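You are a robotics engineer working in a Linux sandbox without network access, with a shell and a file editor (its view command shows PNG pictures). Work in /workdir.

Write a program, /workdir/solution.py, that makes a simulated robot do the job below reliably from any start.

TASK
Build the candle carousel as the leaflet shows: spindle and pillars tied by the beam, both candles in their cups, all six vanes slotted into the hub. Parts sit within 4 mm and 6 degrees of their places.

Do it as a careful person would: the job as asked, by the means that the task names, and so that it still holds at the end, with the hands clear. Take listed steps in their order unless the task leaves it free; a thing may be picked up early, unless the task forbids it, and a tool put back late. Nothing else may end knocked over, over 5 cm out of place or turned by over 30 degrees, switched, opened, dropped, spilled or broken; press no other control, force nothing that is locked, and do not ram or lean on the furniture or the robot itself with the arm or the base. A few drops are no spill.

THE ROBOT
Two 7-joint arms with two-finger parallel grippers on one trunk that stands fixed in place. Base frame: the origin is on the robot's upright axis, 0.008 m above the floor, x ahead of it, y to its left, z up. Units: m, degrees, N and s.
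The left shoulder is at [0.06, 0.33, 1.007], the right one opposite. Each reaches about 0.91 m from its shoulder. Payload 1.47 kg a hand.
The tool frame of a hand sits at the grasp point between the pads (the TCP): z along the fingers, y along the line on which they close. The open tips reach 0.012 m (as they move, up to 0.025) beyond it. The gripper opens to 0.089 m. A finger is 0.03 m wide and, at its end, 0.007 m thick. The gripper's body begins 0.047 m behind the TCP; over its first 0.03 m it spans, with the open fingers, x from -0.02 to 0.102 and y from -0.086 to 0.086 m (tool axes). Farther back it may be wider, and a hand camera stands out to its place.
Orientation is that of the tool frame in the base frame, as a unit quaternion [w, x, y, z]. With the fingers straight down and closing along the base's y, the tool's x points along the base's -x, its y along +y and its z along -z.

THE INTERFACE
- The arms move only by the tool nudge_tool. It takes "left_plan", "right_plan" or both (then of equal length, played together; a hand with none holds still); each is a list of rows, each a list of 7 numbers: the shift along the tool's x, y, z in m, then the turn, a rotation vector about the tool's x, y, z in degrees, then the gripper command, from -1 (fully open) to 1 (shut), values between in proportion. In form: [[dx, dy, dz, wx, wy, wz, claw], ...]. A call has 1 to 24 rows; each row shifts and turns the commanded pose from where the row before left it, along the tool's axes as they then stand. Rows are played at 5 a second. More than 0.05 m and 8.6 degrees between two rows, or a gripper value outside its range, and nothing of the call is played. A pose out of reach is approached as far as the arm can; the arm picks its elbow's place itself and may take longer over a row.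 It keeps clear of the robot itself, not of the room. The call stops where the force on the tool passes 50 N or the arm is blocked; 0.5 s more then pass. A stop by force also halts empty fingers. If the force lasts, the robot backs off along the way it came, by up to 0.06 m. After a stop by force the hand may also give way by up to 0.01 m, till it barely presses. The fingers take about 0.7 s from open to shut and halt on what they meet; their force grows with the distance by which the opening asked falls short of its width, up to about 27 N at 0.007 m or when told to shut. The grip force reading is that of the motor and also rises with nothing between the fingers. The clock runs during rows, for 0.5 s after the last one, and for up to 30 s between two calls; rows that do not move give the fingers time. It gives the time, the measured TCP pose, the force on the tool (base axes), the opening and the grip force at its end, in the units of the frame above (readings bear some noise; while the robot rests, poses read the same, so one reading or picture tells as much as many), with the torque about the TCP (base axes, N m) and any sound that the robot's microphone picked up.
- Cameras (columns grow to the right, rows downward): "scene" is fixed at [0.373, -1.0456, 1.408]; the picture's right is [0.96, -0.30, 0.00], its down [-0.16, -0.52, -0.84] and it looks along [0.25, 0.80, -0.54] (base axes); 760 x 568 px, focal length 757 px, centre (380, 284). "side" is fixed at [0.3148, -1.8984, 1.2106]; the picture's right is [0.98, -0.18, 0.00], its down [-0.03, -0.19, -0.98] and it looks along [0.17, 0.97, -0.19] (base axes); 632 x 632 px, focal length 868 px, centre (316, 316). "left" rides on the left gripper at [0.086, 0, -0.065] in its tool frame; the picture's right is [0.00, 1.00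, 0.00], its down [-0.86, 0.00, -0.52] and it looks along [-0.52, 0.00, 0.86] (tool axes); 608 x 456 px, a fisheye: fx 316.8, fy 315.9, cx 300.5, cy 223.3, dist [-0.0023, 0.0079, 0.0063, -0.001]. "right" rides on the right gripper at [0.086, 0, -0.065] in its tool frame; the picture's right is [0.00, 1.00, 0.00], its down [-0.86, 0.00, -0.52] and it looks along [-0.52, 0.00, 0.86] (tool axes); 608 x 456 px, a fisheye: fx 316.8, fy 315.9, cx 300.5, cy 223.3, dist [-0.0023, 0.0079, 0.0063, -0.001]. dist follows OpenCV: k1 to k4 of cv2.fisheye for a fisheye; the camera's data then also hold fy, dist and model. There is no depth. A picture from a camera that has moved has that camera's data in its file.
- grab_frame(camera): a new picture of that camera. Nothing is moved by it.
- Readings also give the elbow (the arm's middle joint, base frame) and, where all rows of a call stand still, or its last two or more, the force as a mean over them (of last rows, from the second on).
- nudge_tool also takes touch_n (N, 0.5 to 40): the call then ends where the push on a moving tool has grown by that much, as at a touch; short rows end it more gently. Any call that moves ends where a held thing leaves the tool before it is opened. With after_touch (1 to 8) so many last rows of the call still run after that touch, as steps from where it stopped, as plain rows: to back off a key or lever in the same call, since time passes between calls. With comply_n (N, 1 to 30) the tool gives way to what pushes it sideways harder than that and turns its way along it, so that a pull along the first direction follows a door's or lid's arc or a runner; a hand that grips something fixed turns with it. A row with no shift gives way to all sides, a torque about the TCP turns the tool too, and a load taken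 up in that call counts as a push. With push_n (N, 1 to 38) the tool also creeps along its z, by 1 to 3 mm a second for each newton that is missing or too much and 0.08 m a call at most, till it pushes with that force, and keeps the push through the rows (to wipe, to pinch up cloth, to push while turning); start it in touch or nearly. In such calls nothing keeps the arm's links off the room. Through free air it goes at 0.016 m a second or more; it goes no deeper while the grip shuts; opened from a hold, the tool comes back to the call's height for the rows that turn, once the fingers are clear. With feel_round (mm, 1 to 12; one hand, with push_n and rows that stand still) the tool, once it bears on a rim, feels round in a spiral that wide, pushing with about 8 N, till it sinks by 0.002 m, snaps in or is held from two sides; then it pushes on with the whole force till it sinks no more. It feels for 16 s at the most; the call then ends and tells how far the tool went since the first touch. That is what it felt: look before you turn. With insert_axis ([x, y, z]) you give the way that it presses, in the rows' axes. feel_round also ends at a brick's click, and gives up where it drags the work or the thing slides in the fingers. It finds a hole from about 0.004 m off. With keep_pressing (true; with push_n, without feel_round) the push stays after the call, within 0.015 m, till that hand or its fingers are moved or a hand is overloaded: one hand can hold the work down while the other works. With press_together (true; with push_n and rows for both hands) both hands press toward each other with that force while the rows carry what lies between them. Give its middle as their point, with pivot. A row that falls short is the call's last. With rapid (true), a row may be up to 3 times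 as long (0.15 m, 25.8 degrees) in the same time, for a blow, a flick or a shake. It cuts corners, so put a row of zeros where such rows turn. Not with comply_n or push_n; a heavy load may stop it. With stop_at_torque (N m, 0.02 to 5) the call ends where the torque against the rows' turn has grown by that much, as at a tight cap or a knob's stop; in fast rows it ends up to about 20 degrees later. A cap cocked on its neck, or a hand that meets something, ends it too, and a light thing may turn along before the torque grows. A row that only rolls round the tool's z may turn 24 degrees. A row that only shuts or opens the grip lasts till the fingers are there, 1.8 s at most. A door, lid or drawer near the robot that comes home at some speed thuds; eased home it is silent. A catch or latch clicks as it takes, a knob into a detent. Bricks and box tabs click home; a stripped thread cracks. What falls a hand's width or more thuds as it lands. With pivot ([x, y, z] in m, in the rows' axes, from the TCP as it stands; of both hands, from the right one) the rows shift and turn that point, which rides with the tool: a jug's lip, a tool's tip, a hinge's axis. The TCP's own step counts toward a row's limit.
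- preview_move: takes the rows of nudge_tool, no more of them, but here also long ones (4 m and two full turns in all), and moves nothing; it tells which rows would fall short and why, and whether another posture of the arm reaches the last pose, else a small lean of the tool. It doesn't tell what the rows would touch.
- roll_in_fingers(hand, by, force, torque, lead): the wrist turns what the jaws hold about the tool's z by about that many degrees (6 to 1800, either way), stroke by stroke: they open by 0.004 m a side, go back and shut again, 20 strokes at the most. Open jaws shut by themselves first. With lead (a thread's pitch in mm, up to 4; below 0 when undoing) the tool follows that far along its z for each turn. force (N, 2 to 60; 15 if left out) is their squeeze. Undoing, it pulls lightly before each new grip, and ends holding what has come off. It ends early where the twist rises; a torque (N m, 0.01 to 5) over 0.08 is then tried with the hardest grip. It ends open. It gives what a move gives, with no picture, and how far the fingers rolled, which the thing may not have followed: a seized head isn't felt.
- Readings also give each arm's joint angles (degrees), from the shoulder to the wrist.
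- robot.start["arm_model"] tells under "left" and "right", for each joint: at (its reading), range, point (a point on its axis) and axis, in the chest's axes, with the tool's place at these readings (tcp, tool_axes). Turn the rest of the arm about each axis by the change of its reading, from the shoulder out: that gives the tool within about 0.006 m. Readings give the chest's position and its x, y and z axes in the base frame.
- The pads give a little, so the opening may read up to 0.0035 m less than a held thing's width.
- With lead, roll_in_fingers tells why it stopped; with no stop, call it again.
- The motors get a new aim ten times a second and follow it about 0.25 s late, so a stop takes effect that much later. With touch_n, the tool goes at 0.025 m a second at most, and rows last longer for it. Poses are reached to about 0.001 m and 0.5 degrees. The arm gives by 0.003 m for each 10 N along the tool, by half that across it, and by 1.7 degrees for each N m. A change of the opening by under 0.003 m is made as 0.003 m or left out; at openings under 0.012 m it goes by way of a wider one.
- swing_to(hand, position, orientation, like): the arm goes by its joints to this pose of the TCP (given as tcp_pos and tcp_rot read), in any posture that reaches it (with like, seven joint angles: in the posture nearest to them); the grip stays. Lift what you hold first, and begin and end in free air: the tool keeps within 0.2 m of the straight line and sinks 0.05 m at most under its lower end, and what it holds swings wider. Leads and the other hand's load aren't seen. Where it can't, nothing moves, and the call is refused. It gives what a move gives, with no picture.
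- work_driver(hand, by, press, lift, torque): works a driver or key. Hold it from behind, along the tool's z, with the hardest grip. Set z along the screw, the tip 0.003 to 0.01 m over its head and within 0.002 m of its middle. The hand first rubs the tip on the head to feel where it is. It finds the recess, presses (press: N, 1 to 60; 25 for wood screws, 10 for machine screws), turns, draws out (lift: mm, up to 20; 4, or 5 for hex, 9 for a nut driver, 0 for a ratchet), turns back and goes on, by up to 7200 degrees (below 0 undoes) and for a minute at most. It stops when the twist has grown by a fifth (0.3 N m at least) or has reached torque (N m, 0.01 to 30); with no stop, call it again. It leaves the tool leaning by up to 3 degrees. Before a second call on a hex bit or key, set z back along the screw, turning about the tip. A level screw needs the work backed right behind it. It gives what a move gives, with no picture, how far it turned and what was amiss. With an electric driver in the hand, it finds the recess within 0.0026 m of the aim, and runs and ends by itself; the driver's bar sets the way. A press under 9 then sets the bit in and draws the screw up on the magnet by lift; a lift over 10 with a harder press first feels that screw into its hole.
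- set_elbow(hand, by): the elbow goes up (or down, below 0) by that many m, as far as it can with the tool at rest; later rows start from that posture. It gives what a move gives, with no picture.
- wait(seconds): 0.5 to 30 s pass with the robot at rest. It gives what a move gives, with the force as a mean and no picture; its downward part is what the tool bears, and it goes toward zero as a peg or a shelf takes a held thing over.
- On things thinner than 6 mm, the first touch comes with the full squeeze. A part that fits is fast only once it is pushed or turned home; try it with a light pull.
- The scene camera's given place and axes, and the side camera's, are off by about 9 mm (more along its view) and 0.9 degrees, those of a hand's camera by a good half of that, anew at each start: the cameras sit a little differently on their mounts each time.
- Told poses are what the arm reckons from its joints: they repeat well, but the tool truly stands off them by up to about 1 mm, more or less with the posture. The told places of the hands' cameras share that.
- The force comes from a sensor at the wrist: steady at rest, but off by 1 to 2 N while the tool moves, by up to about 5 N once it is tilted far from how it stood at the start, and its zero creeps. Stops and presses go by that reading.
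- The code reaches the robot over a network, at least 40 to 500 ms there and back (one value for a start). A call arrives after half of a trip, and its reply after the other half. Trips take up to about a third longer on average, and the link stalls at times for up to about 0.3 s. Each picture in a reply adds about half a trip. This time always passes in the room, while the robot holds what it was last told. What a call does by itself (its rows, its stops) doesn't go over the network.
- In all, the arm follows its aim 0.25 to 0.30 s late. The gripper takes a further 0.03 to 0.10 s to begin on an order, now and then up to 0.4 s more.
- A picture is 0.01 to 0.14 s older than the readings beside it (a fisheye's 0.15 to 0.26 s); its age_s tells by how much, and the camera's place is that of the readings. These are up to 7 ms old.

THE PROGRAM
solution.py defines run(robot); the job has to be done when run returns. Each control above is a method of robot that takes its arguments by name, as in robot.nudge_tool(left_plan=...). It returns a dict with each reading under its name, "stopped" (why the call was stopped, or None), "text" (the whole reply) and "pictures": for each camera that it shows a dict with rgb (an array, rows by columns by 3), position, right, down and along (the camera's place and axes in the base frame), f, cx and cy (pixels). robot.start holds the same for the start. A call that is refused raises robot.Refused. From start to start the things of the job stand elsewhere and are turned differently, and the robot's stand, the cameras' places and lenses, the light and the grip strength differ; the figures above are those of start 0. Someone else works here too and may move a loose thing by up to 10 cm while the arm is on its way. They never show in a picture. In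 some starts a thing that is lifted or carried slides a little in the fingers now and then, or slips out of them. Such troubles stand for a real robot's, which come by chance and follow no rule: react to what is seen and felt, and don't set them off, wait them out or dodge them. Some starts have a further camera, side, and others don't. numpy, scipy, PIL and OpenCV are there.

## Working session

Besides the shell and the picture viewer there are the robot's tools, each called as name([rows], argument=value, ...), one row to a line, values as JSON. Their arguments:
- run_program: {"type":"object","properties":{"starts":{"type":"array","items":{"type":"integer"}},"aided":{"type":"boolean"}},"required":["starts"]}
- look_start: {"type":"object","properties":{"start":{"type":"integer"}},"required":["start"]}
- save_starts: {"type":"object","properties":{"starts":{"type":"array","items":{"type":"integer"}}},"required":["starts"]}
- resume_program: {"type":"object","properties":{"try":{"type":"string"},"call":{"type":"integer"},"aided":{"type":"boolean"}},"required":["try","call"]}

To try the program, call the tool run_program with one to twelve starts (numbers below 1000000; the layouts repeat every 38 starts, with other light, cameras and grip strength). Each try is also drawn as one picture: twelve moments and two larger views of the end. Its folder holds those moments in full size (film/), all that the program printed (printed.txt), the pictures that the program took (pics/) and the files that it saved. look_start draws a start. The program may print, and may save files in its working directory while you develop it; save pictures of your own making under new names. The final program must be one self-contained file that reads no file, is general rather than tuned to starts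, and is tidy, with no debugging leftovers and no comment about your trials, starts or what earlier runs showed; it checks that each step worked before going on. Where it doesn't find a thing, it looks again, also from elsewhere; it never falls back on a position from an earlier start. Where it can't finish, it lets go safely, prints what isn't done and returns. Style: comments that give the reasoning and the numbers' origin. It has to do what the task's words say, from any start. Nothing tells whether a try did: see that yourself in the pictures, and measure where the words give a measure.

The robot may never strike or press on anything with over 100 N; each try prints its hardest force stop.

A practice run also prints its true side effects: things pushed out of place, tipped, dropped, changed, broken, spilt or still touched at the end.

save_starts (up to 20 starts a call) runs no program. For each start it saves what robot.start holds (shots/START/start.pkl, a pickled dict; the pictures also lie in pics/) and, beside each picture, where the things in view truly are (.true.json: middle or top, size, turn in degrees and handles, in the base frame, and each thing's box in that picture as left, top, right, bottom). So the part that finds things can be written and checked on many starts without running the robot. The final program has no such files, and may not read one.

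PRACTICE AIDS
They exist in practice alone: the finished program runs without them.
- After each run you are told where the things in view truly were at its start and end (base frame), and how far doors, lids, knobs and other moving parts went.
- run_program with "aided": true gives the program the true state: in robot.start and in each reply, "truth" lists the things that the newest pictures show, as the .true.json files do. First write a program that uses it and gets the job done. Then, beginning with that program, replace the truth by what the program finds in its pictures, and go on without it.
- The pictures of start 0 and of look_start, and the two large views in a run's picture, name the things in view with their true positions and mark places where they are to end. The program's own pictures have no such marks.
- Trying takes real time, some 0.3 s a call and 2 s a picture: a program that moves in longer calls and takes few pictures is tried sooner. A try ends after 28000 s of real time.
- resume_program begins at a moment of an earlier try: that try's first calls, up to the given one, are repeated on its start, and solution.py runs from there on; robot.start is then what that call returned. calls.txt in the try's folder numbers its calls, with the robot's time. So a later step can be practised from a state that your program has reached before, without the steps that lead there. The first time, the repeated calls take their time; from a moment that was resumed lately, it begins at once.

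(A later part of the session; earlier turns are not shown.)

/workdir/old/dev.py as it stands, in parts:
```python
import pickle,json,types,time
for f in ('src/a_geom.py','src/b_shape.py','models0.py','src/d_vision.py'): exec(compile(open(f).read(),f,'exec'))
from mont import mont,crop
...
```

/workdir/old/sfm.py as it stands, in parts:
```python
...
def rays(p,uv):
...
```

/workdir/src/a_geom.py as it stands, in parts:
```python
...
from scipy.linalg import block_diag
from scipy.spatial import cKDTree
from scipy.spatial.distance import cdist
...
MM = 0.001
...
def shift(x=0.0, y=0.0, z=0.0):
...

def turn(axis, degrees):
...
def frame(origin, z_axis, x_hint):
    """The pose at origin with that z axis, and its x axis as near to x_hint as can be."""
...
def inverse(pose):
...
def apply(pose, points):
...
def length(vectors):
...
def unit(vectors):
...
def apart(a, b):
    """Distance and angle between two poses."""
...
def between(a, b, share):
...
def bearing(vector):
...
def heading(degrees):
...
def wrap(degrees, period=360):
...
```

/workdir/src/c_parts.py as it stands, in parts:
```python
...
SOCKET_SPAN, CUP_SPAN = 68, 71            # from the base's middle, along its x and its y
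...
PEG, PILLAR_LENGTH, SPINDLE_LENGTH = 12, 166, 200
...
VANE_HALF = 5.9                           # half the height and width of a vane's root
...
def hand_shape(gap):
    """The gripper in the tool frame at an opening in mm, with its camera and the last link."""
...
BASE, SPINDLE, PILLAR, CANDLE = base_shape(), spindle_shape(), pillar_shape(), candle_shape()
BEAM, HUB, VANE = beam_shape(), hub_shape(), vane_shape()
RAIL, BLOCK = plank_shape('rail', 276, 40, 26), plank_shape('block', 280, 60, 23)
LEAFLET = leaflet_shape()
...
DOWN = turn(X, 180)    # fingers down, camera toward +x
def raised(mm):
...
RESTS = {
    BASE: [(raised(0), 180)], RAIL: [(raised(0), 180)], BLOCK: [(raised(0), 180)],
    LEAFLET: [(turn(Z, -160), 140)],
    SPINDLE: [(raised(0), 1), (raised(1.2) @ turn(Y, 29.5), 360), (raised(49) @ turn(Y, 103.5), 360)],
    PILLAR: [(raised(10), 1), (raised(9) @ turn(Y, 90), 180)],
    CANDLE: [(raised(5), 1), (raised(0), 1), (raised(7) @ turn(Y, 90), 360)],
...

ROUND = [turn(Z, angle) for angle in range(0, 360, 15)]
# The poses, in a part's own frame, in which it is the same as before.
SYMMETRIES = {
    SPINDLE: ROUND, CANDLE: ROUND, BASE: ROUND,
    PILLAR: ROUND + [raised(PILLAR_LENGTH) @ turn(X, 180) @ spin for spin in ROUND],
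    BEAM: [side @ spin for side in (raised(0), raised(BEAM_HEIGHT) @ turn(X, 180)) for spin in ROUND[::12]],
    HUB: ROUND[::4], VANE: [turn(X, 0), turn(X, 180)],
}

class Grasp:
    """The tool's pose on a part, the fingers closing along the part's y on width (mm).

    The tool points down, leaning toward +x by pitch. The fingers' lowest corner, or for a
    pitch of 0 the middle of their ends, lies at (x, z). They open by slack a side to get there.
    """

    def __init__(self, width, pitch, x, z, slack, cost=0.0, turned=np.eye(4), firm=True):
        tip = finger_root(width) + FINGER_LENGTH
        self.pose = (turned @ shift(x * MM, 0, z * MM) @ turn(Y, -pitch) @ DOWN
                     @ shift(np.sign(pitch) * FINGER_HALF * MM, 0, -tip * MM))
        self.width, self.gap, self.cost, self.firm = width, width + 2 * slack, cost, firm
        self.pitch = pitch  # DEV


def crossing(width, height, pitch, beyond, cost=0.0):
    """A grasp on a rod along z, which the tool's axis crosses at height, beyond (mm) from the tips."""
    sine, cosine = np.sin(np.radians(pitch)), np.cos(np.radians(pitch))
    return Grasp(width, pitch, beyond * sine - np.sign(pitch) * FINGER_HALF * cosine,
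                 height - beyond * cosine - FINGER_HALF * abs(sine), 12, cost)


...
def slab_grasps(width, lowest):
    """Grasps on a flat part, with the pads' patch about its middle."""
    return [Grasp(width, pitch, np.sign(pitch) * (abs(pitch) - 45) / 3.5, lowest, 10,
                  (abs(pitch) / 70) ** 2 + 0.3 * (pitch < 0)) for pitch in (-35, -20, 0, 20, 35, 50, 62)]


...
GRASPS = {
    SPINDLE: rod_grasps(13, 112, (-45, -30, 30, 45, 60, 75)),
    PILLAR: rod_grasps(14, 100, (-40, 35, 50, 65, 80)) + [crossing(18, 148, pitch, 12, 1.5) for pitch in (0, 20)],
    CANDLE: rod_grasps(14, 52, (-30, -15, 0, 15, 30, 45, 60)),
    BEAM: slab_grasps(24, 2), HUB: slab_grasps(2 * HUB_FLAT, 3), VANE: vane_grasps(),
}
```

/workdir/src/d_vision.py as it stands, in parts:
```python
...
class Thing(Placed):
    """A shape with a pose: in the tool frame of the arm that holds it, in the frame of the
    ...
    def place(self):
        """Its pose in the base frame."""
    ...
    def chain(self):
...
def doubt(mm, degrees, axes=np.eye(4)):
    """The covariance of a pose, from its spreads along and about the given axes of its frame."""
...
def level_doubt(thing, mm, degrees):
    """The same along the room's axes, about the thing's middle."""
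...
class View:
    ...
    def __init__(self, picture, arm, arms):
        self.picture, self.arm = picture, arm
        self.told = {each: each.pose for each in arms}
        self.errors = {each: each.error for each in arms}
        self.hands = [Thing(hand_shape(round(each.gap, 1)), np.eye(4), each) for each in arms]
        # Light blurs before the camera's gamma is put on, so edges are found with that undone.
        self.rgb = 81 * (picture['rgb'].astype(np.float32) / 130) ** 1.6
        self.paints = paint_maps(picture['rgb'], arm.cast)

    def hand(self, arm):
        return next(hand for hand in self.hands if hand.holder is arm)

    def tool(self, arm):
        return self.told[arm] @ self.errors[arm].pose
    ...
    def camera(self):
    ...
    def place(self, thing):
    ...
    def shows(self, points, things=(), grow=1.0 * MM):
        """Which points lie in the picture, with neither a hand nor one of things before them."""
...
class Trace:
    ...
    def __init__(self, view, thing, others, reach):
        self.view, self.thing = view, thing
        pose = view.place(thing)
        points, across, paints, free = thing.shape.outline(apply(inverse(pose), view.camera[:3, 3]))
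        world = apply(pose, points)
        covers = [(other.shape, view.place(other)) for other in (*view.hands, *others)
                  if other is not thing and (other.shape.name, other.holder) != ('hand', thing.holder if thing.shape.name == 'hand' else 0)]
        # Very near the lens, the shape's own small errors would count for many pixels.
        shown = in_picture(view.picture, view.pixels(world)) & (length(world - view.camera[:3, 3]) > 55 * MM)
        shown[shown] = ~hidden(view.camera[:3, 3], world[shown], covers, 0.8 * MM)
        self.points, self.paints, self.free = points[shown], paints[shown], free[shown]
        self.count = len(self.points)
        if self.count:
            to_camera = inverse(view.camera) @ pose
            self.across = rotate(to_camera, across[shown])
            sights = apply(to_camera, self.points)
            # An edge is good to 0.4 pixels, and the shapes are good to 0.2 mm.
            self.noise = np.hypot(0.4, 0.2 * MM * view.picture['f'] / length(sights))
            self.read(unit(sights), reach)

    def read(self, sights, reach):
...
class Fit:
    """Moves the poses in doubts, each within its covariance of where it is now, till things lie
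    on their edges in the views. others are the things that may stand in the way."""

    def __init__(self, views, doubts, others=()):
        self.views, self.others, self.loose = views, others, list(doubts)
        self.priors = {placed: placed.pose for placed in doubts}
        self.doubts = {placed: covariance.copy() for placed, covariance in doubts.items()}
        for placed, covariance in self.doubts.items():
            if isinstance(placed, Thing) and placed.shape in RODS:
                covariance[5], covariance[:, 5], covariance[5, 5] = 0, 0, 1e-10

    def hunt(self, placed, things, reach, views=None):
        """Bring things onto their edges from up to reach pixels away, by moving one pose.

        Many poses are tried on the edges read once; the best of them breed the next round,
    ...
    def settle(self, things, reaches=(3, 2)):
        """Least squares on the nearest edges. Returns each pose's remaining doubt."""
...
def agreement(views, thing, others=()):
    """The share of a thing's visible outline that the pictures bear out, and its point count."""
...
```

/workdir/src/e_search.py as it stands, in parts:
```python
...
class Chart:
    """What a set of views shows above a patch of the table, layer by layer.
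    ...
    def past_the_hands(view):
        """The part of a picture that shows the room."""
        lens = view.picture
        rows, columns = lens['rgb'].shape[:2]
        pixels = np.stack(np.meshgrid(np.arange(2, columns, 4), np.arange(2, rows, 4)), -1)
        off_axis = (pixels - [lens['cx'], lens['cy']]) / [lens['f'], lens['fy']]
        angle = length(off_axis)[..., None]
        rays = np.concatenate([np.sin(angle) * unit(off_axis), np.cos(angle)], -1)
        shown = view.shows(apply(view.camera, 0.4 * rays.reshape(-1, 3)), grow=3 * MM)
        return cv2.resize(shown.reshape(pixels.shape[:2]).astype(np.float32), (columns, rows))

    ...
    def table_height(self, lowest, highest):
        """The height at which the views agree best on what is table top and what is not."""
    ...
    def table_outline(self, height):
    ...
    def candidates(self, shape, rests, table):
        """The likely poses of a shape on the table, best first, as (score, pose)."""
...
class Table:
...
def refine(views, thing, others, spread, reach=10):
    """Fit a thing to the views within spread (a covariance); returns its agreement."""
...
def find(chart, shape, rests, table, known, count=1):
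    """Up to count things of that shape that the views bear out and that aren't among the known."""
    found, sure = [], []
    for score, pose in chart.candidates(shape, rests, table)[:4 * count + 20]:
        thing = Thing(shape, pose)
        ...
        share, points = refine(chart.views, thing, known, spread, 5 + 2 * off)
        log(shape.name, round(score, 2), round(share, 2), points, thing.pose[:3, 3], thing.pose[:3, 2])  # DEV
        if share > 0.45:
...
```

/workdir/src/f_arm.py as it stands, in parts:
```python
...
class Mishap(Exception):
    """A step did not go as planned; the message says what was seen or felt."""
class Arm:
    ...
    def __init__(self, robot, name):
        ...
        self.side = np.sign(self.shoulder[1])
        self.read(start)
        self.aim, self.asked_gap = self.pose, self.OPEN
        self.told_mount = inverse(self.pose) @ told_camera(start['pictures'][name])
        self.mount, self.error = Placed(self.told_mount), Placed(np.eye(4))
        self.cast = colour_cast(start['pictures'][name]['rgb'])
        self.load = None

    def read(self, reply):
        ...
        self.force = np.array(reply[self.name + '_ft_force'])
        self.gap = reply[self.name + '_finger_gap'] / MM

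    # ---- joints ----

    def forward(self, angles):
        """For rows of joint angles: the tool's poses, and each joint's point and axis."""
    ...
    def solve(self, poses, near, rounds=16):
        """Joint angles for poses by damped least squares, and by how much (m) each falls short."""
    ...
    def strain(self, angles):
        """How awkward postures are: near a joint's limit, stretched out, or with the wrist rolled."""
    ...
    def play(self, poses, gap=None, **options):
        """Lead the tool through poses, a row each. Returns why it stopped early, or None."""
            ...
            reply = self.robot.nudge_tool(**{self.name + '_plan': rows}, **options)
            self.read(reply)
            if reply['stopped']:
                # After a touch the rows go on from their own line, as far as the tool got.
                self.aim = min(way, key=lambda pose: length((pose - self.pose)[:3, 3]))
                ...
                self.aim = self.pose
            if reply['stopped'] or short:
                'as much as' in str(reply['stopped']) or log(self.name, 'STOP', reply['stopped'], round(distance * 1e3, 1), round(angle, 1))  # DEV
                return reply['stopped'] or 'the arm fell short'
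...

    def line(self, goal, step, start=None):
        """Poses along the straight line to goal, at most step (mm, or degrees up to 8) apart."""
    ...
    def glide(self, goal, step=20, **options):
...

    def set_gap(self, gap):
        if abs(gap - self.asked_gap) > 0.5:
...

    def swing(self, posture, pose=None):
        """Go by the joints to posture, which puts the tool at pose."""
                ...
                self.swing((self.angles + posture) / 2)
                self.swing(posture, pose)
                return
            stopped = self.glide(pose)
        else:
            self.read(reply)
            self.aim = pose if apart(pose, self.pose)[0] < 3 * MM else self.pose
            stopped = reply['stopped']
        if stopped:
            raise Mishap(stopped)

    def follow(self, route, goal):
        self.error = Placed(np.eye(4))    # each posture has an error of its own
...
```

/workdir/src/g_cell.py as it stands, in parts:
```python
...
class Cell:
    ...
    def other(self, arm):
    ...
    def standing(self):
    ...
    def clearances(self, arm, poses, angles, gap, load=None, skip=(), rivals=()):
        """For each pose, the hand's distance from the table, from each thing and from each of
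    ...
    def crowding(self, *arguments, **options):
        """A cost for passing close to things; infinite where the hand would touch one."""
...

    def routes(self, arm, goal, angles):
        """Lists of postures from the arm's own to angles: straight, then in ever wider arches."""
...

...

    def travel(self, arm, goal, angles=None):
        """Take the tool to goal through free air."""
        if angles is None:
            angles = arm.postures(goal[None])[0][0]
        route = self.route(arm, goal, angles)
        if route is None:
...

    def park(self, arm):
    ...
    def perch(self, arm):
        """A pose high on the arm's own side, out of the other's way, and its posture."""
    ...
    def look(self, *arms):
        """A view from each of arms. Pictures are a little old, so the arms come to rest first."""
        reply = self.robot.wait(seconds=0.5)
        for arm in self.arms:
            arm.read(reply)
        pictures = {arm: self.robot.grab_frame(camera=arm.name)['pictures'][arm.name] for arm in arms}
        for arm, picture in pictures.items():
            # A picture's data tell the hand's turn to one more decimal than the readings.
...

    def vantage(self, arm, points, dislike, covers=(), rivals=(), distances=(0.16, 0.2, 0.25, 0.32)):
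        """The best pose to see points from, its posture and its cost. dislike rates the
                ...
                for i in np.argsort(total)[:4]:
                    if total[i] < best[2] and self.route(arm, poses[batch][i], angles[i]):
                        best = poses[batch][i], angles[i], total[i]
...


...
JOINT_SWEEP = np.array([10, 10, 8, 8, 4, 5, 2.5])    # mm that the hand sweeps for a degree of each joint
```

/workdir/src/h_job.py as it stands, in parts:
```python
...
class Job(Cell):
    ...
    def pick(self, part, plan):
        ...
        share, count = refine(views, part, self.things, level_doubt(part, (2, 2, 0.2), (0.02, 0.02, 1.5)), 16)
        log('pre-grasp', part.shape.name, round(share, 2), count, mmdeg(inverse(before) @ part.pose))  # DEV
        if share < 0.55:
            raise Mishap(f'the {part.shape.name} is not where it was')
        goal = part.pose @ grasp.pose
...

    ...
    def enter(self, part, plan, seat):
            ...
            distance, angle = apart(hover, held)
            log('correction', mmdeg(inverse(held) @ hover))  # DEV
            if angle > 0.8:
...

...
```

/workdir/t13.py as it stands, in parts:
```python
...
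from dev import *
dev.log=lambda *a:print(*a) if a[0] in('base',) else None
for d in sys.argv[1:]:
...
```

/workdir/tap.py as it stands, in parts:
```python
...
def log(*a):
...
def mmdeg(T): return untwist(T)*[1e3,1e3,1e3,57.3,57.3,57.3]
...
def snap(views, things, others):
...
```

```bash
cd /workdir && cp -r src old/src_013 && python - <<'E'
p='src/d_vision.py'; s=open(p).read()
s=s.replace("self.hands = [Thing(hand_shape(round(each.gap, 1)), np.eye(4), each) for each in arms]","self.hands = [each.hand for each in arms]")
s=s.replace('''    def hand(self, arm):
        return next(hand for hand in self.hands if hand.holder is arm)

''','')
s=s.replace(""" and (other.shape.name, other.holder) != ('hand', thing.holder if thing.shape.name == 'hand' else 0)]""","]")
s=s.replace('''    """Moves the poses in doubts, each within its covariance of where it is now, till things lie
    on their edges in the views. others are the things that may stand in the way."""

    def __init__(self, views, doubts, others=()):
        self.views, self.others, self.loose = views, others, list(doubts)
        self.priors = {placed: placed.pose for placed in doubts}
''','''    """Moves the poses in doubts till things lie on their edges in the views.

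    Each keeps within its covariance of its prior, or else of where it is now. others are the
    things that may stand in the way.
    """

    def __init__(self, views, doubts, others=(), priors=()):
        self.views, self.others, self.loose = views, others, list(doubts)
        self.priors = {placed: placed.pose for placed in doubts} | dict(priors)
''')
open(p,'w').write(s)

p='src/f_arm.py'; s=open(p).read()
s=s.replace("""        self.read(start)
""","""        self.gap, self.hand, self.load, self.grasp = np.inf, None, None, None
        self.read(start)
""").replace("""['rgb'])
        self.load = None
""","""['rgb'])
""")
s=s.replace("""        self.gap = reply[self.name + '_finger_gap'] / MM
""","""        gap = reply[self.name + '_finger_gap'] / MM
        if abs(gap - self.gap) > 0.25:    # less is noise
            self.gap, self.hand = gap, Thing(hand_shape(round(gap, 1)), np.eye(4), self)
""")
s=s.replace("""            self.read(reply)
            if reply['stopped']:
                # After""","""            self.read(reply)
            if reply['stopped']:
                # After""")
s=s.replace("""            if reply['stopped'] or short:
""","""            self.check_grip(reply)
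            if reply['stopped'] or short:
""")
s=s.replace("""            stopped = reply['stopped']
        if stopped:""","""            self.check_grip(reply)
            stopped = reply['stopped']
        if stopped:""")
s=s.replace("""    # ---- joints ----
""","""    def check_grip(self, reply):
        if self.load and (self.gap < 0.6 * self.grasp.width or 'left the tool' in (reply['stopped'] or '')):
            part, self.load = self.load, None
            raise Mishap(f'the {part.shape.name} slipped out of the {self.name} hand')

    # ---- joints ----
""")
s=s.replace("""    def set_gap(self, gap):""","""    def move(self, goal, step=20, **options):
        \"\"\"A glide that nothing should stop.\"\"\"
        stopped = self.glide(goal, step, **options)
        if stopped:
            raise Mishap(stopped)

    def set_gap(self, gap):""")
s=s.replace("""                self.swing(posture, pose)
                return
            stopped = self.glide(pose)
        else:
            self.read(reply)
            self.aim = pose if apart(pose, self.pose)[0] < 3 * MM else self.pose
            self.check_grip(reply)
            stopped = reply['stopped']
        if stopped:
            raise Mishap(stopped)
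""","""                self.swing(posture, pose)
            else:
                self.move(pose)
            return
        self.read(reply)
        self.aim = pose if apart(pose, self.pose)[0] < 3 * MM else self.pose
        self.check_grip(reply)
        if reply['stopped']:
            raise Mishap(reply['stopped'])
""")
open(p,'w').write(s)

p='src/g_cell.py'; s=open(p).read()
a=s.index("    def routes("); b=s.index("    def travel(")
s=s[:a]+'''    def waypoints(self, arm, goal, angles, count=40):
        """Postures that may lie on a way to goal: drawn back and up from either end, and between."""
        random = np.random.default_rng(0)
        poses = np.repeat([arm.pose, goal], count, 0)
        steps = np.array([0.15, 0.25, 0.15]) * random.random((2 * count, 3)) * (random.random((2 * count, 3)) < 0.7)
        poses[:, :3, 3] += (-steps[:, :1] * poses[:, :3, 2] + steps[:, 1:2] * Z
                            + steps[:, 2:] * unit(arm.side * Y + random.normal(size=(2 * count, 3))))
        near = arm.solve(poses, np.repeat([arm.angles, angles], count, 0), 8)[0]
        corners = np.array([near[:count], near[count:], np.tile(self.perch(arm)[1], (count, 1))])
        blends = np.einsum('nk,knj->nj', random.dirichlet([0.8, 0.8, 0.4], count), corners)
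        return np.vstack([near, blends, corners[2, :1]])

    def route(self, arm, goal, angles, tries=120):
        """Postures from the arm's own to angles that keep 25 mm from things, or else 10 mm, or as
        much as the ends do; or None. The shortest way over the waypoints is tried, and legs that
        prove blocked are struck out."""
        def room(path):
            return self.clearances(arm, arm.forward(path)[0], path, arm.gap, arm.load,
                                   rivals=[self.other(arm).angles])

        @functools.lru_cache(None)
        def least_room(i, j):
            return room(np.linspace(nodes[i], nodes[j], 3 + int(sweeps[i, j] / 25))).min(0)

        nodes = np.vstack([arm.angles, angles, self.waypoints(arm, goal, angles)])
        sweeps = cdist(nodes * JOINT_SWEEP, nodes * JOINT_SWEEP, 'cityblock')
        rooms = room(nodes)
        for berth in (25 * MM, 10 * MM):
            wanted = np.minimum(np.minimum(rooms[0], np.maximum(rooms[1], 2 * MM)) - 2 * MM, berth)
            free = (rooms >= wanted).all(1)
            legs = (sweeps + 200) * np.outer(free, free)    # each leg also takes a start and a stop
            for _ in range(tries):
                following = dijkstra(legs, indices=1, return_predecessors=True)[1]
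                if following[0] < 0:
                    break
                way = [0]
                while way[-1] != 1:
                    way.append(following[way[-1]])
                blocked = [leg for leg in zip(way, way[1:]) if (least_room(*leg) < wanted).any()]
                if not blocked:
                    return list(nodes[way])
                for i, j in blocked:
                    legs[i, j] = legs[j, i] = 0
                    # Other legs from the same waypoints are likely to be blocked too.
                    for node in {i, j} - {0, 1}:
                        legs[node] *= 1.1
        return None

'''+s[b:]
s=s.replace("self.route(arm, poses[batch][i], angles[i]):","self.route(arm, poses[batch][i], angles[i], 20):")
s=s.replace("""        for arm in self.arms:
            arm.read(reply)
        pictures""","""        for arm in self.arms:
            arm.read(reply)
            arm.check_grip(reply)
        pictures""")
s=s.replace('''        if angles is None:
            angles = arm.postures(goal[None])[0][0]
        route''','''        angles = (arm.postures(goal[None]) if near is None else arm.solve(goal[None], near))[0][0]
        route''').replace('''goal, angles=None):
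        """Take the tool to goal through free air."""''','''goal, near=None):
        """Take the tool to goal through free air, in a posture near the given one."""''')
open(p,'w').write(s)
p='src/a_geom.py'; s=open(p).read()
s=s.replace("from scipy.spatial import cKD","from scipy.sparse.csgraph import dijkstra\nfrom scipy.spatial import cKD"); open(p,'w').write(s)

p='src/e_search.py'; s=open(p).read()
s=s.replace("""        shown = view.shows(apply(view.camera, 0.4 * rays.reshape(-1, 3)), grow=3 * MM)""","""        loads = [arm.load for arm in view.told if arm.load]
        shown = view.shows(apply(view.camera, 0.4 * rays.reshape(-1, 3)), loads, 3 * MM)""")
s=s.replace("        log(shape.name, round(score","        log('cand', shape.name, round(score")
open(p,'w').write(s)

p='src/c_parts.py'; s=open(p).read()
s=s.replace("FINGER_HALF * abs(sine), 12, cost)","FINGER_HALF * abs(sine), 8, cost)").replace("lowest, 10,","lowest, 7,")
s=s.replace('''

class Grasp:''','''
# The leaflet's steps in their order: where each part sits on the base, or a vane on the hub.
NEEDLE_TIP, HUB_HOLE = 220.2, 12
SEATS = {
    SPINDLE: [raised(NEEDLE_TIP - SPINDLE_LENGTH)],
    PILLAR: [shift(x=side * SOCKET_SPAN * MM) @ raised(21) for side in (-1, 1)],
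    CANDLE: [shift(y=side * CUP_SPAN * MM) @ raised(20.3) for side in (-1, 1)],
    BEAM: [raised(175)],
    HUB: [raised(NEEDLE_TIP - HUB_HOLE)],
    VANE: [turn(Z, 60 * k) @ shift(x=25.85 * MM) @ raised(16.1) for k in range(6)],
}
# The turns about its upright axis with which a part may go into its seat.
SPINS = {SPINDLE: ROUND, PILLAR: ROUND, CANDLE: ROUND, BEAM: ROUND[::12], HUB: ROUND, VANE: ROUND[:1]}


class Grasp:''')
open(p,'w').write(s)
E
rm src/h_job.py
cat > src/h_scene.py <<'E'


# ======================================================================================
# The scene: what lies where, and what is built
# ======================================================================================

MOUNT_DOUBT = doubt((4, 4, 7), 0.5)    # a good half of the fixed cameras' 9 mm and 0.9 degrees
STANCE_DOUBT = doubt(0.7, 0.2)         # the tool stands off its told pose by up to about 1 mm
# How a seated part can shift and lean, with about 0.5 mm of play all round in each joint.
PLAY = {
    SPINDLE: doubt(0.3, (1, 1, 0.01)), PILLAR: doubt(0.3, (0.4, 0.4, 0.01)), CANDLE: doubt(0.4, (1, 1, 0.01)),
    BEAM: doubt(0.7, 0.5), HUB: doubt((1, 1, 0.4), (2.5, 2.5, 4), raised(HUB_HOLE)), VANE: doubt(0.3, 2.5),
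}
SURE = 0.5    # the share of a thing's outline that has to show for it to count as seen

# Rounds of places to look from: x, y toward the arm's side, and the tool's yaw and pitch.
# Each round is a zigzag, so that no two things stay in line with all of its views.
LOOKOUTS = [((0.64, 0.45, -20, 32), (0.62, 0.05, -50, 30), (0.42, 0.2, 0, 48)),
            ((0.4, 0.5, -30, 25), (0.66, 0.25, 10, 40), (0.36, 0.02, -20, 35)),
            ((0.52, 0.62, -50, 40), (0.7, 0.14, -25, 28), (0.3, 0.3, -10, 30))]


def lifted(pose, height):
    return shift(z=height) @ pose


def nominal(part):
    """The seat that a borne part is nearest to, turned as the part is where it is free to turn."""
    seat = min(SEATS[part.shape], key=lambda pose: apart(pose, part.pose)[0])
    spin = bearing((inverse(seat) @ part.pose)[:, 0])
    count = len(SPINS[part.shape])
    return seat @ turn(Z, spin if count == len(ROUND) else spin - wrap(spin, 360 / count))


def at_home(part):
    """Whether a borne part sits in its seat, with a margin on the 4 mm that are allowed."""
    distance, angle = apart(nominal(part), part.pose)
    return distance < 3 * MM and angle < 7


class Scene(Cell):
    def __init__(self, robot):
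        super().__init__(robot)
        self.base = None
        self.lookouts = itertools.cycle(LOOKOUTS)
        # Till the table is found, all below the shoulders counts as taken.
        self.table = Table(self.arms[0].shoulder[2] - 0.03)

    def seated(self, shape):
        return [thing for thing in self.things if thing.shape is shape and thing.bearer]

    def loose(self, shape):
        return [thing for thing in self.things if thing.shape is shape and not thing.bearer]

    def missing(self, shape):
        return len(SEATS[shape]) - len(self.seated(shape) + self.loose(shape))

    def bearer_for(self, shape):
        return next(iter(self.seated(HUB)), None) if shape is VANE else self.base

    def free_seats(self, shape):
        return [seat for seat in SEATS[shape]
                if all(apart(seat, part.pose)[0] > 10 * MM for part in self.seated(shape))]

    def with_borne(self, thing):
        return [each for each in self.things if thing in each.chain()]

    # ---- the whole table ----

    def survey(self):
        """Find everything anew, from more and more places while a part is missing."""
        views = []
        for _ in LOOKOUTS:
            views += self.look_round(next(self.lookouts))
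            self.read_survey(views)
            if not any(self.missing(shape) for shape in SEATS):
                return
        if not self.base:
            raise Mishap('the base was not found')

    def look_round(self, lookouts):
        views = []
        for arm in self.arms:
            if not arm.load:
                arm.set_gap(Arm.OPEN)
            for x, y, yaw, pitch in lookouts:
                pose = (shift(x, y * arm.side, arm.shoulder[2] + 0.09)
                        @ turn(Z, yaw * arm.side) @ turn(Y, -pitch) @ DOWN)
                if self.route(arm, pose, arm.postures(pose[None])[0][0]):
                    self.travel(arm, pose)
                    views += self.look(arm)
            self.park(arm)
        return views

    def read_survey(self, views):
        first = self.base is None
        if first:
            self.find_mounts(views)
        # The chart covers what the arms can reach.
        chart = Chart(views, (0.22, -0.85), (1.05, 0.85))
        if first:
            shoulder = self.arms[0].shoulder
            height = chart.table_height(shoulder[2] - 0.4, shoulder[2] - 0.15)
            self.table = Table(height, chart.table_outline(height))
        if not self.find_base(chart, first):
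            return
        believed = {shape: len(self.seated(shape)) for shape in SEATS}
        self.things = [self.base] + [arm.load for arm in self.arms if arm.load]
        # From the top down, so that what hides a part is known before that part is judged.
        for shape in (HUB, VANE, BEAM, PILLAR, SPINDLE, CANDLE):
            self.find_seated(views, shape, believed[shape])
        for shape in (LEAFLET, BLOCK, RAIL):
            self.things += find(chart, shape, RESTS[shape], self.table, self.things)
        for rests in (LAID_OUT, RESTS):
            for shape in (SPINDLE, PILLAR, BEAM, HUB, CANDLE, VANE):
                if self.missing(shape):
                    self.things += find(chart, shape, rests[shape], self.table, self.things, self.missing(shape))
        log('SURVEY', len(views), [(t.shape.name[:2] + '+' * bool(t.bearer), *(apply(t.place, t.shape.middle) * 1e3).round().astype(int).tolist()) for t in self.things])  # DEV

    def find_mounts(self, views):
        """Each camera sits a little off its told place; its own fingers show by how much."""
        for arm in self.arms:
            own = [view for view in views if view.arm is arm]
            for reach, share in ((45, 1.0), (15, 0.1)):
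                Fit(own, {arm.mount: share * doubt((4, 4, 7), 0.05)}).hunt(arm.mount, [arm.hand], reach)
            Fit(own, {arm.mount: MOUNT_DOUBT}).settle([arm.hand])

    def find_base(self, chart, first):
        """The first time, the base also gives the table's height and settles the cameras' mounts."""
        base, views, fits = self.base or Thing(BASE, None), chart.views, []
        poses = [pose for _, pose in chart.candidates(BASE, RESTS[BASE], self.table)[:2]]
        for base.pose in poses + [base.pose] * (not first):
            spread = level_doubt(base, (3, 3, 5 if first else 0.2), (0.01, 0.01, 2))
            fits.append((refine(views, base, self.with_borne(base), spread)[0], base.pose))
        share, base.pose = max(fits, key=lambda fit: fit[0], default=(0, None))
        if share < SURE / 2:
            return False
        doubts = {base: spread} | {view.errors[view.arm]: STANCE_DOUBT / 9 for view in views}
        doubts |= {arm.mount: MOUNT_DOUBT for arm in self.arms if first}
        Fit(views, doubts, self.with_borne(base)).settle([base, *views[0].hands * first], (6, 3, 2))
        self.base, self.table.height = base, base.pose[2, 3]
        log('base', base.pose[:3, 3] * 1e3, '%.2f %d' % agreement(views, base, self.with_borne(base)), *[mmdeg(inverse(a.told_mount) @ a.mount.pose) for a in self.arms])  # DEV
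        return True

    def find_seated(self, views, shape, believed):
        """Try a part in each seat. As many as were believed to be there need less proof."""
        bearer, fits = self.bearer_for(shape), []
        for seat in SEATS[shape] if bearer else ():
            parts = [Thing(shape, seat @ turn(Z, spin), bearer=bearer)
                     for spin in (range(0, 60, 10) if shape is HUB else [0])]
            spread = PLAY[shape] + doubt((0.5, 0.5, 2), 0.2)
            fits.append(max(((refine(views, part, self.things, spread)[0], part) for part in parts),
                            key=lambda fit: fit[0]))
        for rank, (share, part) in enumerate(sorted(fits, key=lambda fit: -fit[0])):
            log('seat?', shape.name, round(share, 2), mmdeg(inverse(nominal(part)) @ part.pose))  # DEV
            if self.missing(shape) and share > (0.35 if rank < believed else SURE):
                if not at_home(part):
                    part.pose, part.bearer = part.place, None
                self.things.append(part)

    # ---- the carousel ----

    def measure(self, views, part=None, spread=None):
        """Fit the carousel to close views, and with it a part that is in doubt by spread.

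        The cameras' own places are fitted too, so what comes out well is how things stand to
        each other, which is what a joint needs.
        """
        built = [thing for thing in self.with_borne(self.base) if thing is not part]
        doubts = {view.errors[view.arm]: STANCE_DOUBT for view in views}
        doubts |= {thing: PLAY[thing.shape] for thing in built if thing.bearer}
        doubts[self.base] = doubt((0.5, 0.5, 0.05), (0.01, 0.01, 0.3))
        if part:
            doubts[part] = spread
        fit = Fit(views, doubts, self.things, {thing: nominal(thing) for thing in built if thing.bearer})
        shaky = self.seated(HUB) + self.seated(SPINDLE) * (not self.seated(BEAM))
        steady = [thing for thing in built if not set(thing.chain()) & set(shaky)]
        hands = [arm.hand for arm in self.arms if arm.load]
        for view in views:
            fit.hunt(view.errors[view.arm], steady, 8, [view])
        fit.settle(steady + hands, (3,))
        for thing in shaky + [part] * bool(part):
            fit.hunt(thing, self.with_borne(thing), 24)
        covariances = fit.settle(built + hands + [part] * bool(part), (3, 2, 2))
        for t in shaky + [part] * bool(part):  # DEV
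            log('  measured', t.shape.name, ['%.2f %d' % agreement([v], t, self.things) for v in views], mmdeg(inverse(fit.priors[t]) @ t.pose), np.sqrt(np.diag(covariances[t]))[:3] * 1e3)  # DEV
        log('  errors', *[mmdeg(v.errors[v.arm].pose).round(1) for v in views])  # DEV
        log('  shares', *[t.shape.name[:2] + ' %.2f/%d' % agreement(views, t, self.things) for t in built])  # DEV
        snap(views, hands + built + [part] * bool(part), self.things)  # DEV
        for thing in built:
            share, count = agreement(views, thing, self.things)
            if count > 50 and share < 0.3:
                raise Mishap(f'the {thing.shape.name} is not where it was')
E
cat > src/i_plan.py <<'E'


# ======================================================================================
# Planning: which hand takes which part, how, and where to
# ======================================================================================

STAND_OFF = 55 * MM    # the straight stretch to and from a grasp

# A part's pose, labelled so that a grasp fits it as it is, and the arm's posture there.
Stop = collections.namedtuple('Stop', 'cost pose angles')
# One carry. way is the part's pose on its bearer, or None if it is only put down to be taken anew.
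Carry = collections.namedtuple('Carry', 'cost part arm grasp start end way')


class Planner(Scene):
    def efforts(self, arm, poses, gap, skip):
        """How awkward it is to hold the tool at each of poses and to get there, along the
        fingers or from above; and the postures."""
        angles, costs = np.zeros((len(poses), 7)), np.full(len(poses), np.inf)
        wrists = poses[:, :3, 3] - arm.WRIST * poses[:, :3, 2]
        open_ = (poses[:, 2, 2] < 0.1) & (length(wrists - arm.shoulder) < 0.74)
        if open_.any():
            angles[open_], costs[open_] = arm.postures(poses[open_])
        for back, up in ((0, 0), (12, 0), (30, 0), (55, 0), (0, 25), (0, 55)):
            open_ = np.isfinite(costs)
            if open_.any():
                stations = raised(up) @ poses[open_] @ raised(-back)
                costs[open_] += 0.3 * self.crowding(arm, stations, angles[open_], gap, skip=skip)
                if back + up > 50:
                    near, short = arm.solve(stations, angles[open_], 8)
                    costs[open_] += np.where(short < 1 * MM, arm.strain(near) / 4, np.inf)
        return costs, angles

    def stops(self, part, poses, labels, arm, grasp):
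        """For each of the part's poses, the easiest Stop among its labels."""
        poses = (np.array(poses)[:, None] @ np.array(labels)).reshape(-1, 4, 4)
        costs, angles = self.efforts(arm, poses @ grasp.pose, grasp.gap, [part])
        best = costs.reshape(-1, len(labels)).argmin(1) + np.arange(0, len(poses), len(labels))
        return [Stop(costs[i], poses[i], angles[i]) for i in best]

    def holds(self, part):
        """The (arm, grasp, Stop) by which a part can be taken where it is."""
        if part.holder:
            return [(part.holder, part.holder.grasp, Stop(0.0, part.place, part.holder.angles))]
        holds = [(arm, grasp, self.stops(part, [part.pose], SYMMETRIES[part.shape], arm, grasp)[0])
                 for arm, grasp in itertools.product(self.arms, GRASPS[part.shape])]
        return sorted((hold for hold in holds if np.isfinite(hold[2].cost)),
                      key=lambda hold: hold[1].cost + hold[2].cost)

    def seating(self, part, ways, arm, grasp):
        """The easiest Stop with the part in one of ways, and that way."""
        bearer = self.bearer_for(part.shape).place
        stop, = self.stops(part, [bearer], ways, arm, grasp)
        return stop if grasp.firm else stop._replace(cost=np.inf), inverse(bearer) @ stop.pose

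    def direct(self, parts, ways):
        """The easiest Carry of any of parts into one of ways, or None."""
        best, least = None, np.inf
        for part in parts:
            for arm, grasp, start in self.holds(part):
                if grasp.firm and grasp.cost + start.cost < least:
                    end, way = self.seating(part, ways, arm, grasp)
                    if grasp.cost + start.cost + end.cost < least:
                        least = grasp.cost + start.cost + end.cost
                        best = Carry(least, part, arm, grasp, start, end, way)
        return best

    def free_spots(self, part, count=2):
        """Places on the table with room all round, not far from the part or from both arms."""
        spots = np.array([(x, y, self.table.height + 10 * MM)
                          for x in np.arange(0.3, 0.75, 0.02) for y in np.arange(-0.6, 0.61, 0.02)])
        room = np.min([thing.shape.distance(apply(inverse(thing.place), spots))
                       for thing in self.standing() if thing is not part]
                      + [[self.table.room(spot) for spot in spots]], 0)
        scores = np.minimum(room, 0.11) - 0.04 * length(spots - part.place[:3, 3]) - 0.1 * length(spots[:, :2] - [0.45, 0])
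        scores[room < min(part.shape.radius, 0.07) + 10 * MM] = -np.inf
        for _ in range(count):
            if np.isfinite(scores.max()):
                spot = spots[scores.argmax()]
                scores[length(spots - spot) < 0.2] = -np.inf
                yield spot[:2]

    def layovers(self, part):
        """Poses in which the part could be put down."""
        return [shift(*spot, self.table.height) @ turn(Z, yaw) @ shift(*-apply(rest, part.shape.middle)[:2]) @ rest
                for spot in self.free_spots(part) for rest, period in LAYOVERS[part.shape]
                for yaw in np.arange(0, period, 30)]

    def indirect(self, part, ways=None):
        """The first Carry of the easiest chain that puts the part down once or twice on its way
        to one of ways; without ways, of the easiest that just puts it down. Or None."""
        layovers, labels = self.layovers(part), SYMMETRIES[part.shape]
        if not layovers:
            return None
        onward = np.zeros(len(layovers))
        if ways:
            holds = list(itertools.product(self.arms, GRASPS[part.shape]))
            there = np.array([[stop.cost + grasp.cost / 2 for stop in self.stops(part, layovers, labels, arm, grasp)]
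                              for arm, grasp in holds])
            seats = np.array([self.seating(part, ways, arm, grasp)[0].cost + grasp.cost / 2 for arm, grasp in holds])
            onward = (there + seats[:, None]).min(0)
            onward = np.minimum(onward, 3 + (there + (there + onward).min(1, keepdims=True)).min(0))
        carries = [Carry(grasp.cost + start.cost + end.cost + more, part, arm, grasp, start, end, None)
                   for arm, grasp, start in self.holds(part)
                   for end, more in zip(self.stops(part, layovers, labels, arm, grasp), onward)]
        return min((carry for carry in carries if np.isfinite(carry.cost)), key=lambda carry: carry.cost, default=None)

    def about_spindle(self, angle):
        axis = shift(*self.seated(HUB)[0].place[:3, 3])
        return axis @ turn(Z, angle) @ inverse(axis)

    def stroke(self, angles):
        """The easiest way to turn the hub by one of angles with the fingers astride a vane:
        (cost, vane, arm, grasp, Stop, angle), or None."""
        rotor, strokes = self.with_borne(self.seated(HUB)[0]), []
        for vane, arm, grasp, angle in itertools.product(self.seated(VANE), self.arms, FORKS, angles):
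            arc = np.array([self.about_spindle(part_way) for part_way in np.linspace(0, angle, 5)])
            costs, postures = self.efforts(arm, arc @ vane.place @ grasp.pose, grasp.gap, rotor)
            # Rows can't take the arm from one kind of posture to another.
            if np.isfinite(costs.max()) and np.abs(np.diff(postures, axis=0)).max() < 15 + abs(angle) / 2:
                strokes.append((costs.max() + grasp.cost + abs(angle) / 200, vane, arm, grasp,
                                Stop(costs[0], vane.place, postures[0]), angle))
        return min(strokes, key=lambda stroke: stroke[0], default=None)
E
cat > src/j_job.py <<'E'


# ======================================================================================
# The job
# ======================================================================================

def ring(radius, z, x=0):
    return [(x * X + radius * heading(angle) + z * Z) * MM for angle in range(0, 360, 90)]


# A joint is made by lowering a part through depth (mm), onto what is named. sights are the
# points around it, in the part's frame, that a camera has to see.
Joint = collections.namedtuple('Joint', 'onto depth sights')
JOINTS = {
    SPINDLE: [Joint('bearing', 18, ring(7, 4))],
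    PILLAR: [Joint('socket', 13, ring(9, 4))],
    CANDLE: [Joint('cup', 13.5, ring(11, 4))],
    BEAM: [Joint('needle', 12, ring(8, -6)),
           Joint('pegs', PEG, ring(13, -4, -SOCKET_SPAN) + ring(13, -4, SOCKET_SPAN))],
    HUB: [Joint('needle', HUB_HOLE, ring(8, -6))],
    VANE: [Joint('slot', 2 * VANE_HALF, ring(11, -2, -5))],
}
HOVER = 8        # mm above a joint's mouth at which the part is looked at
TOUCH = 2.5      # N: above the noise of a moving tool, and too little to shift a part in the fingers
PATIENCE = 7     # mishaps after which a step is given up


class Job(Planner):

    # ---- taking and leaving ----

    def approach(self, part, arm, grasp, stop):
        """Put the open fingers round a part, after a last look at it from close by."""
        part.pose = part.pose @ inverse(part.place) @ stop.pose
        self.clear_away(self.other(arm))
        arm.set_gap(grasp.gap)
        self.travel(arm, stop.pose @ grasp.pose @ shift(z=-STAND_OFF), stop.angles)
        views = self.look(arm)
        if part.bearer:
            self.measure(views)
            share, count = agreement(views, part, self.things)
        else:
            share, count = refine(views, part, self.things, level_doubt(part, (2, 2, 0.2), (0.02, 0.02, 1.5)), 16)
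        log('pre-grasp', part.shape.name, round(share, 2), count, mmdeg(inverse(stop.pose) @ part.place))  # DEV
        snap(views, [part], self.things)  # DEV
        if share < SURE or apart(stop.pose, part.place)[0] > 10 * MM:
            raise Mishap(f'the {part.shape.name} is not where it was')
        goal = part.place @ grasp.pose @ inverse(arm.error.pose)
        near, nearer = goal @ raised(-35), goal @ raised(-4)
        if arm.play(arm.line(near, 5) + arm.line(nearer, 5, near) + arm.line(goal, 1.5, nearer), touch_n=4):
            if apart(goal, arm.pose)[0] > 2 * MM:
                raise Mishap(f'the fingers met something on their way to the {part.shape.name}')

    def pick(self, carry):
        part, arm, grasp = carry.part, carry.arm, carry.grasp
        self.approach(part, arm, grasp, carry.start)
        arm.set_gap(0)
        log('gap', arm.gap, arm.force)  # DEV
        if not grasp.width - 3.5 < arm.gap < grasp.width + 1.5:
            gap = arm.gap
            arm.set_gap(grasp.gap)
            raise Mishap(f'the fingers shut to {gap:.1f} mm on the {part.shape.name}')
        part.pose, part.holder, arm.load, arm.grasp = inverse(grasp.pose), arm, part, grasp
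        arm.move(lifted(arm.aim, 45 * MM), 5)
        log('lifted', arm.gap, arm.force)  # DEV

    def let_go(self, arm, bearer=None):
        part, arm.load = arm.load, None
        part.pose = arm.pose @ arm.error.pose @ part.pose
        if bearer:
            part.pose = inverse(bearer.place) @ part.pose
        part.holder, part.bearer = None, bearer
        arm.set_gap(arm.grasp.gap)
        self.back_off(arm)

    @staticmethod
    def back_off(arm):
        arm.play([arm.aim @ raised(-back) for back in (3, 7, 13, 22, 36, 55)])

    def clear_away(self, arm):
        """Park an arm, and before it the other one if that bars its way."""
        if not self.route(arm, *self.perch(arm)):
            self.park(self.other(arm))
        self.park(arm)

    def put_down(self, carry):
        arm, goal = carry.arm, carry.end.pose @ inverse(carry.part.pose)
        self.travel(arm, lifted(goal, 35 * MM), carry.end.angles)
        near = lifted(goal, 5 * MM)
        arm.play(arm.line(near, 5) + arm.line(lifted(goal, -2 * MM), 1.2, near), touch_n=TOUCH)
        log('put down', (arm.pose - goal)[:3, 3] * 1e3)  # DEV
        self.let_go(arm)
        part = carry.part
        part.pose = carry.end.pose
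        if refine(self.look(arm), part, self.things, level_doubt(part, (3, 3, 0.2), (0.02, 0.02, 4)), 30)[0] < SURE:
            raise Mishap(f'the {part.shape.name} did not stay as it was put down')

    # ---- making a joint ----

    def target(self, carry, joint):
        """The part's pose with the joint made, going by the latest fit."""
        pose = self.bearer_for(carry.part.shape).place @ carry.way
        if joint.onto == 'needle':
            pose[:3, 3] = apply(self.seated(SPINDLE)[0].place, SPINDLE_LENGTH * MM * Z) - joint.depth * MM * Z
        if joint.onto == 'pegs':
            a, b = (apply(pillar.place, PILLAR_LENGTH * MM * Z) for pillar in self.seated(PILLAR))
            pose = frame((a + b) / 2 - joint.depth * MM * Z, Z, (b - a) * np.sign((b - a) @ pose[:3, 0]))
        return pose

    def watch(self, carry, joint):
        """Views of a joint: two from the free hand, square to each other, and the holder's own."""
        arm, watcher = carry.arm, self.other(carry.arm)
        watcher.set_gap(Arm.OPEN)
        target = self.target(carry, joint)
        points = np.vstack([apply(pose, joint.sights) for pose in (carry.part.place, target @ raised(joint.depth))])
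        covers = [(thing.shape, thing.place) for thing in (*self.things, arm.hand)]
        # The watcher also keeps clear of where the holder goes next.
        goal = target @ inverse(carry.part.pose)
        rivals = [arm.angles, *arm.solve(np.array([goal, goal @ shift(z=-STAND_OFF)]), arm.angles)[0]]
        views = []

        def dislike(sights):
            # Looking a little downward gives the plain table as a background.
            taken = [unit((view.camera[:3, 3] - points.mean(0))[:2]) for view in views]
            return 6 * (sights[:, 2] - 0.4) ** 2 + sum(6 * (unit(sights[:, :2]) @ old) ** 4 for old in taken)

        for _ in range(2):
            pose, angles, cost = self.vantage(watcher, points, dislike, covers, rivals)
            if pose is None:
                break
            log('watch', round(cost, 2), ((pose @ watcher.mount.pose)[:3, 3] - points.mean(0)) * 1e3, angles.round())  # DEV
            if apart(pose, watcher.pose)[0] > 1 * MM:
                self.travel(watcher, pose, angles)
            views += self.look(watcher)
        return views + self.look(arm)

    def lower(self, arm, target, joint, aside):
        """Lower the held part toward target till it touches; returns how many mm it is short."""
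        def station(height):
            # The hand turns only in steps of about 0.8 degrees, so its turn is taken as it is read.
            reach = (arm.pose @ arm.error.pose @ arm.load.pose - arm.pose)[:3, 3]
            return shift(*apply(target, height * MM * Z) + aside - reach - arm.aim[:3, 3]) @ arm.aim

        arm.move(station(joint.depth + HOVER - 1), 5)
        # A stop comes 0.25 s late, so the rows are short at the mouth and at the bottom.
        heights = np.r_[joint.depth + np.array([4, 2, 1, 0, -1, -2]),
                        np.linspace(joint.depth - 4, 2.5, int(joint.depth / 3.5)), np.arange(1.2, -4, -1.2)]
        f0 = arm.force  # DEV
        stopped = arm.play([station(height) for height in heights], touch_n=TOUCH)
        short = (arm.pose - station(0))[:3, 3] @ target[:3, 2] / MM
        log('peck', aside[:2] * 1e3, 'left', round(short, 1), 'of', joint.depth, bool(stopped), (arm.pose - station(short))[:2, 3] * 1e3, arm.force - f0)  # DEV
        return short

    def join(self, carry, joint):
        """Line the held part up by sight and lower it; where it lands on the rim, try beside."""
        arm, part = carry.arm, carry.part
        for _ in range(3):
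            # Flat pads leave a part free to slide and to swivel between them, and no more.
            views = self.watch(carry, joint)
            self.measure(views, part, doubt((2.5, 0.3, 2.5), (0.4, 3, 0.4), inverse(part.pose)))
            if agreement(views, part, self.things)[0] < SURE:
                raise Mishap(f'the {part.shape.name} has shifted in the fingers')
            target = self.target(carry, joint)
            hover = target @ raised(joint.depth + HOVER) @ inverse(arm.error.pose @ part.pose)
            distance, angle = apart(hover, arm.pose)
            log('correction', mmdeg(inverse(arm.pose @ part.pose) @ hover @ part.pose))  # DEV
            if angle > 0.8:
                arm.move(hover, 3)
            if distance < 10 * MM and angle < 6:
                for aside in [0 * X] + [0.7 * MM * heading(angle) for angle in (0, 180, 90, 270)]:
                    if self.lower(arm, target, joint, aside) < 2.5:
                        return
            arm.move(hover, 3)
        raise Mishap(f'the {part.shape.name} did not go onto the {joint.onto}')

    def seat(self, carry):
        arm, part = carry.arm, carry.part
        first = JOINTS[part.shape][0]
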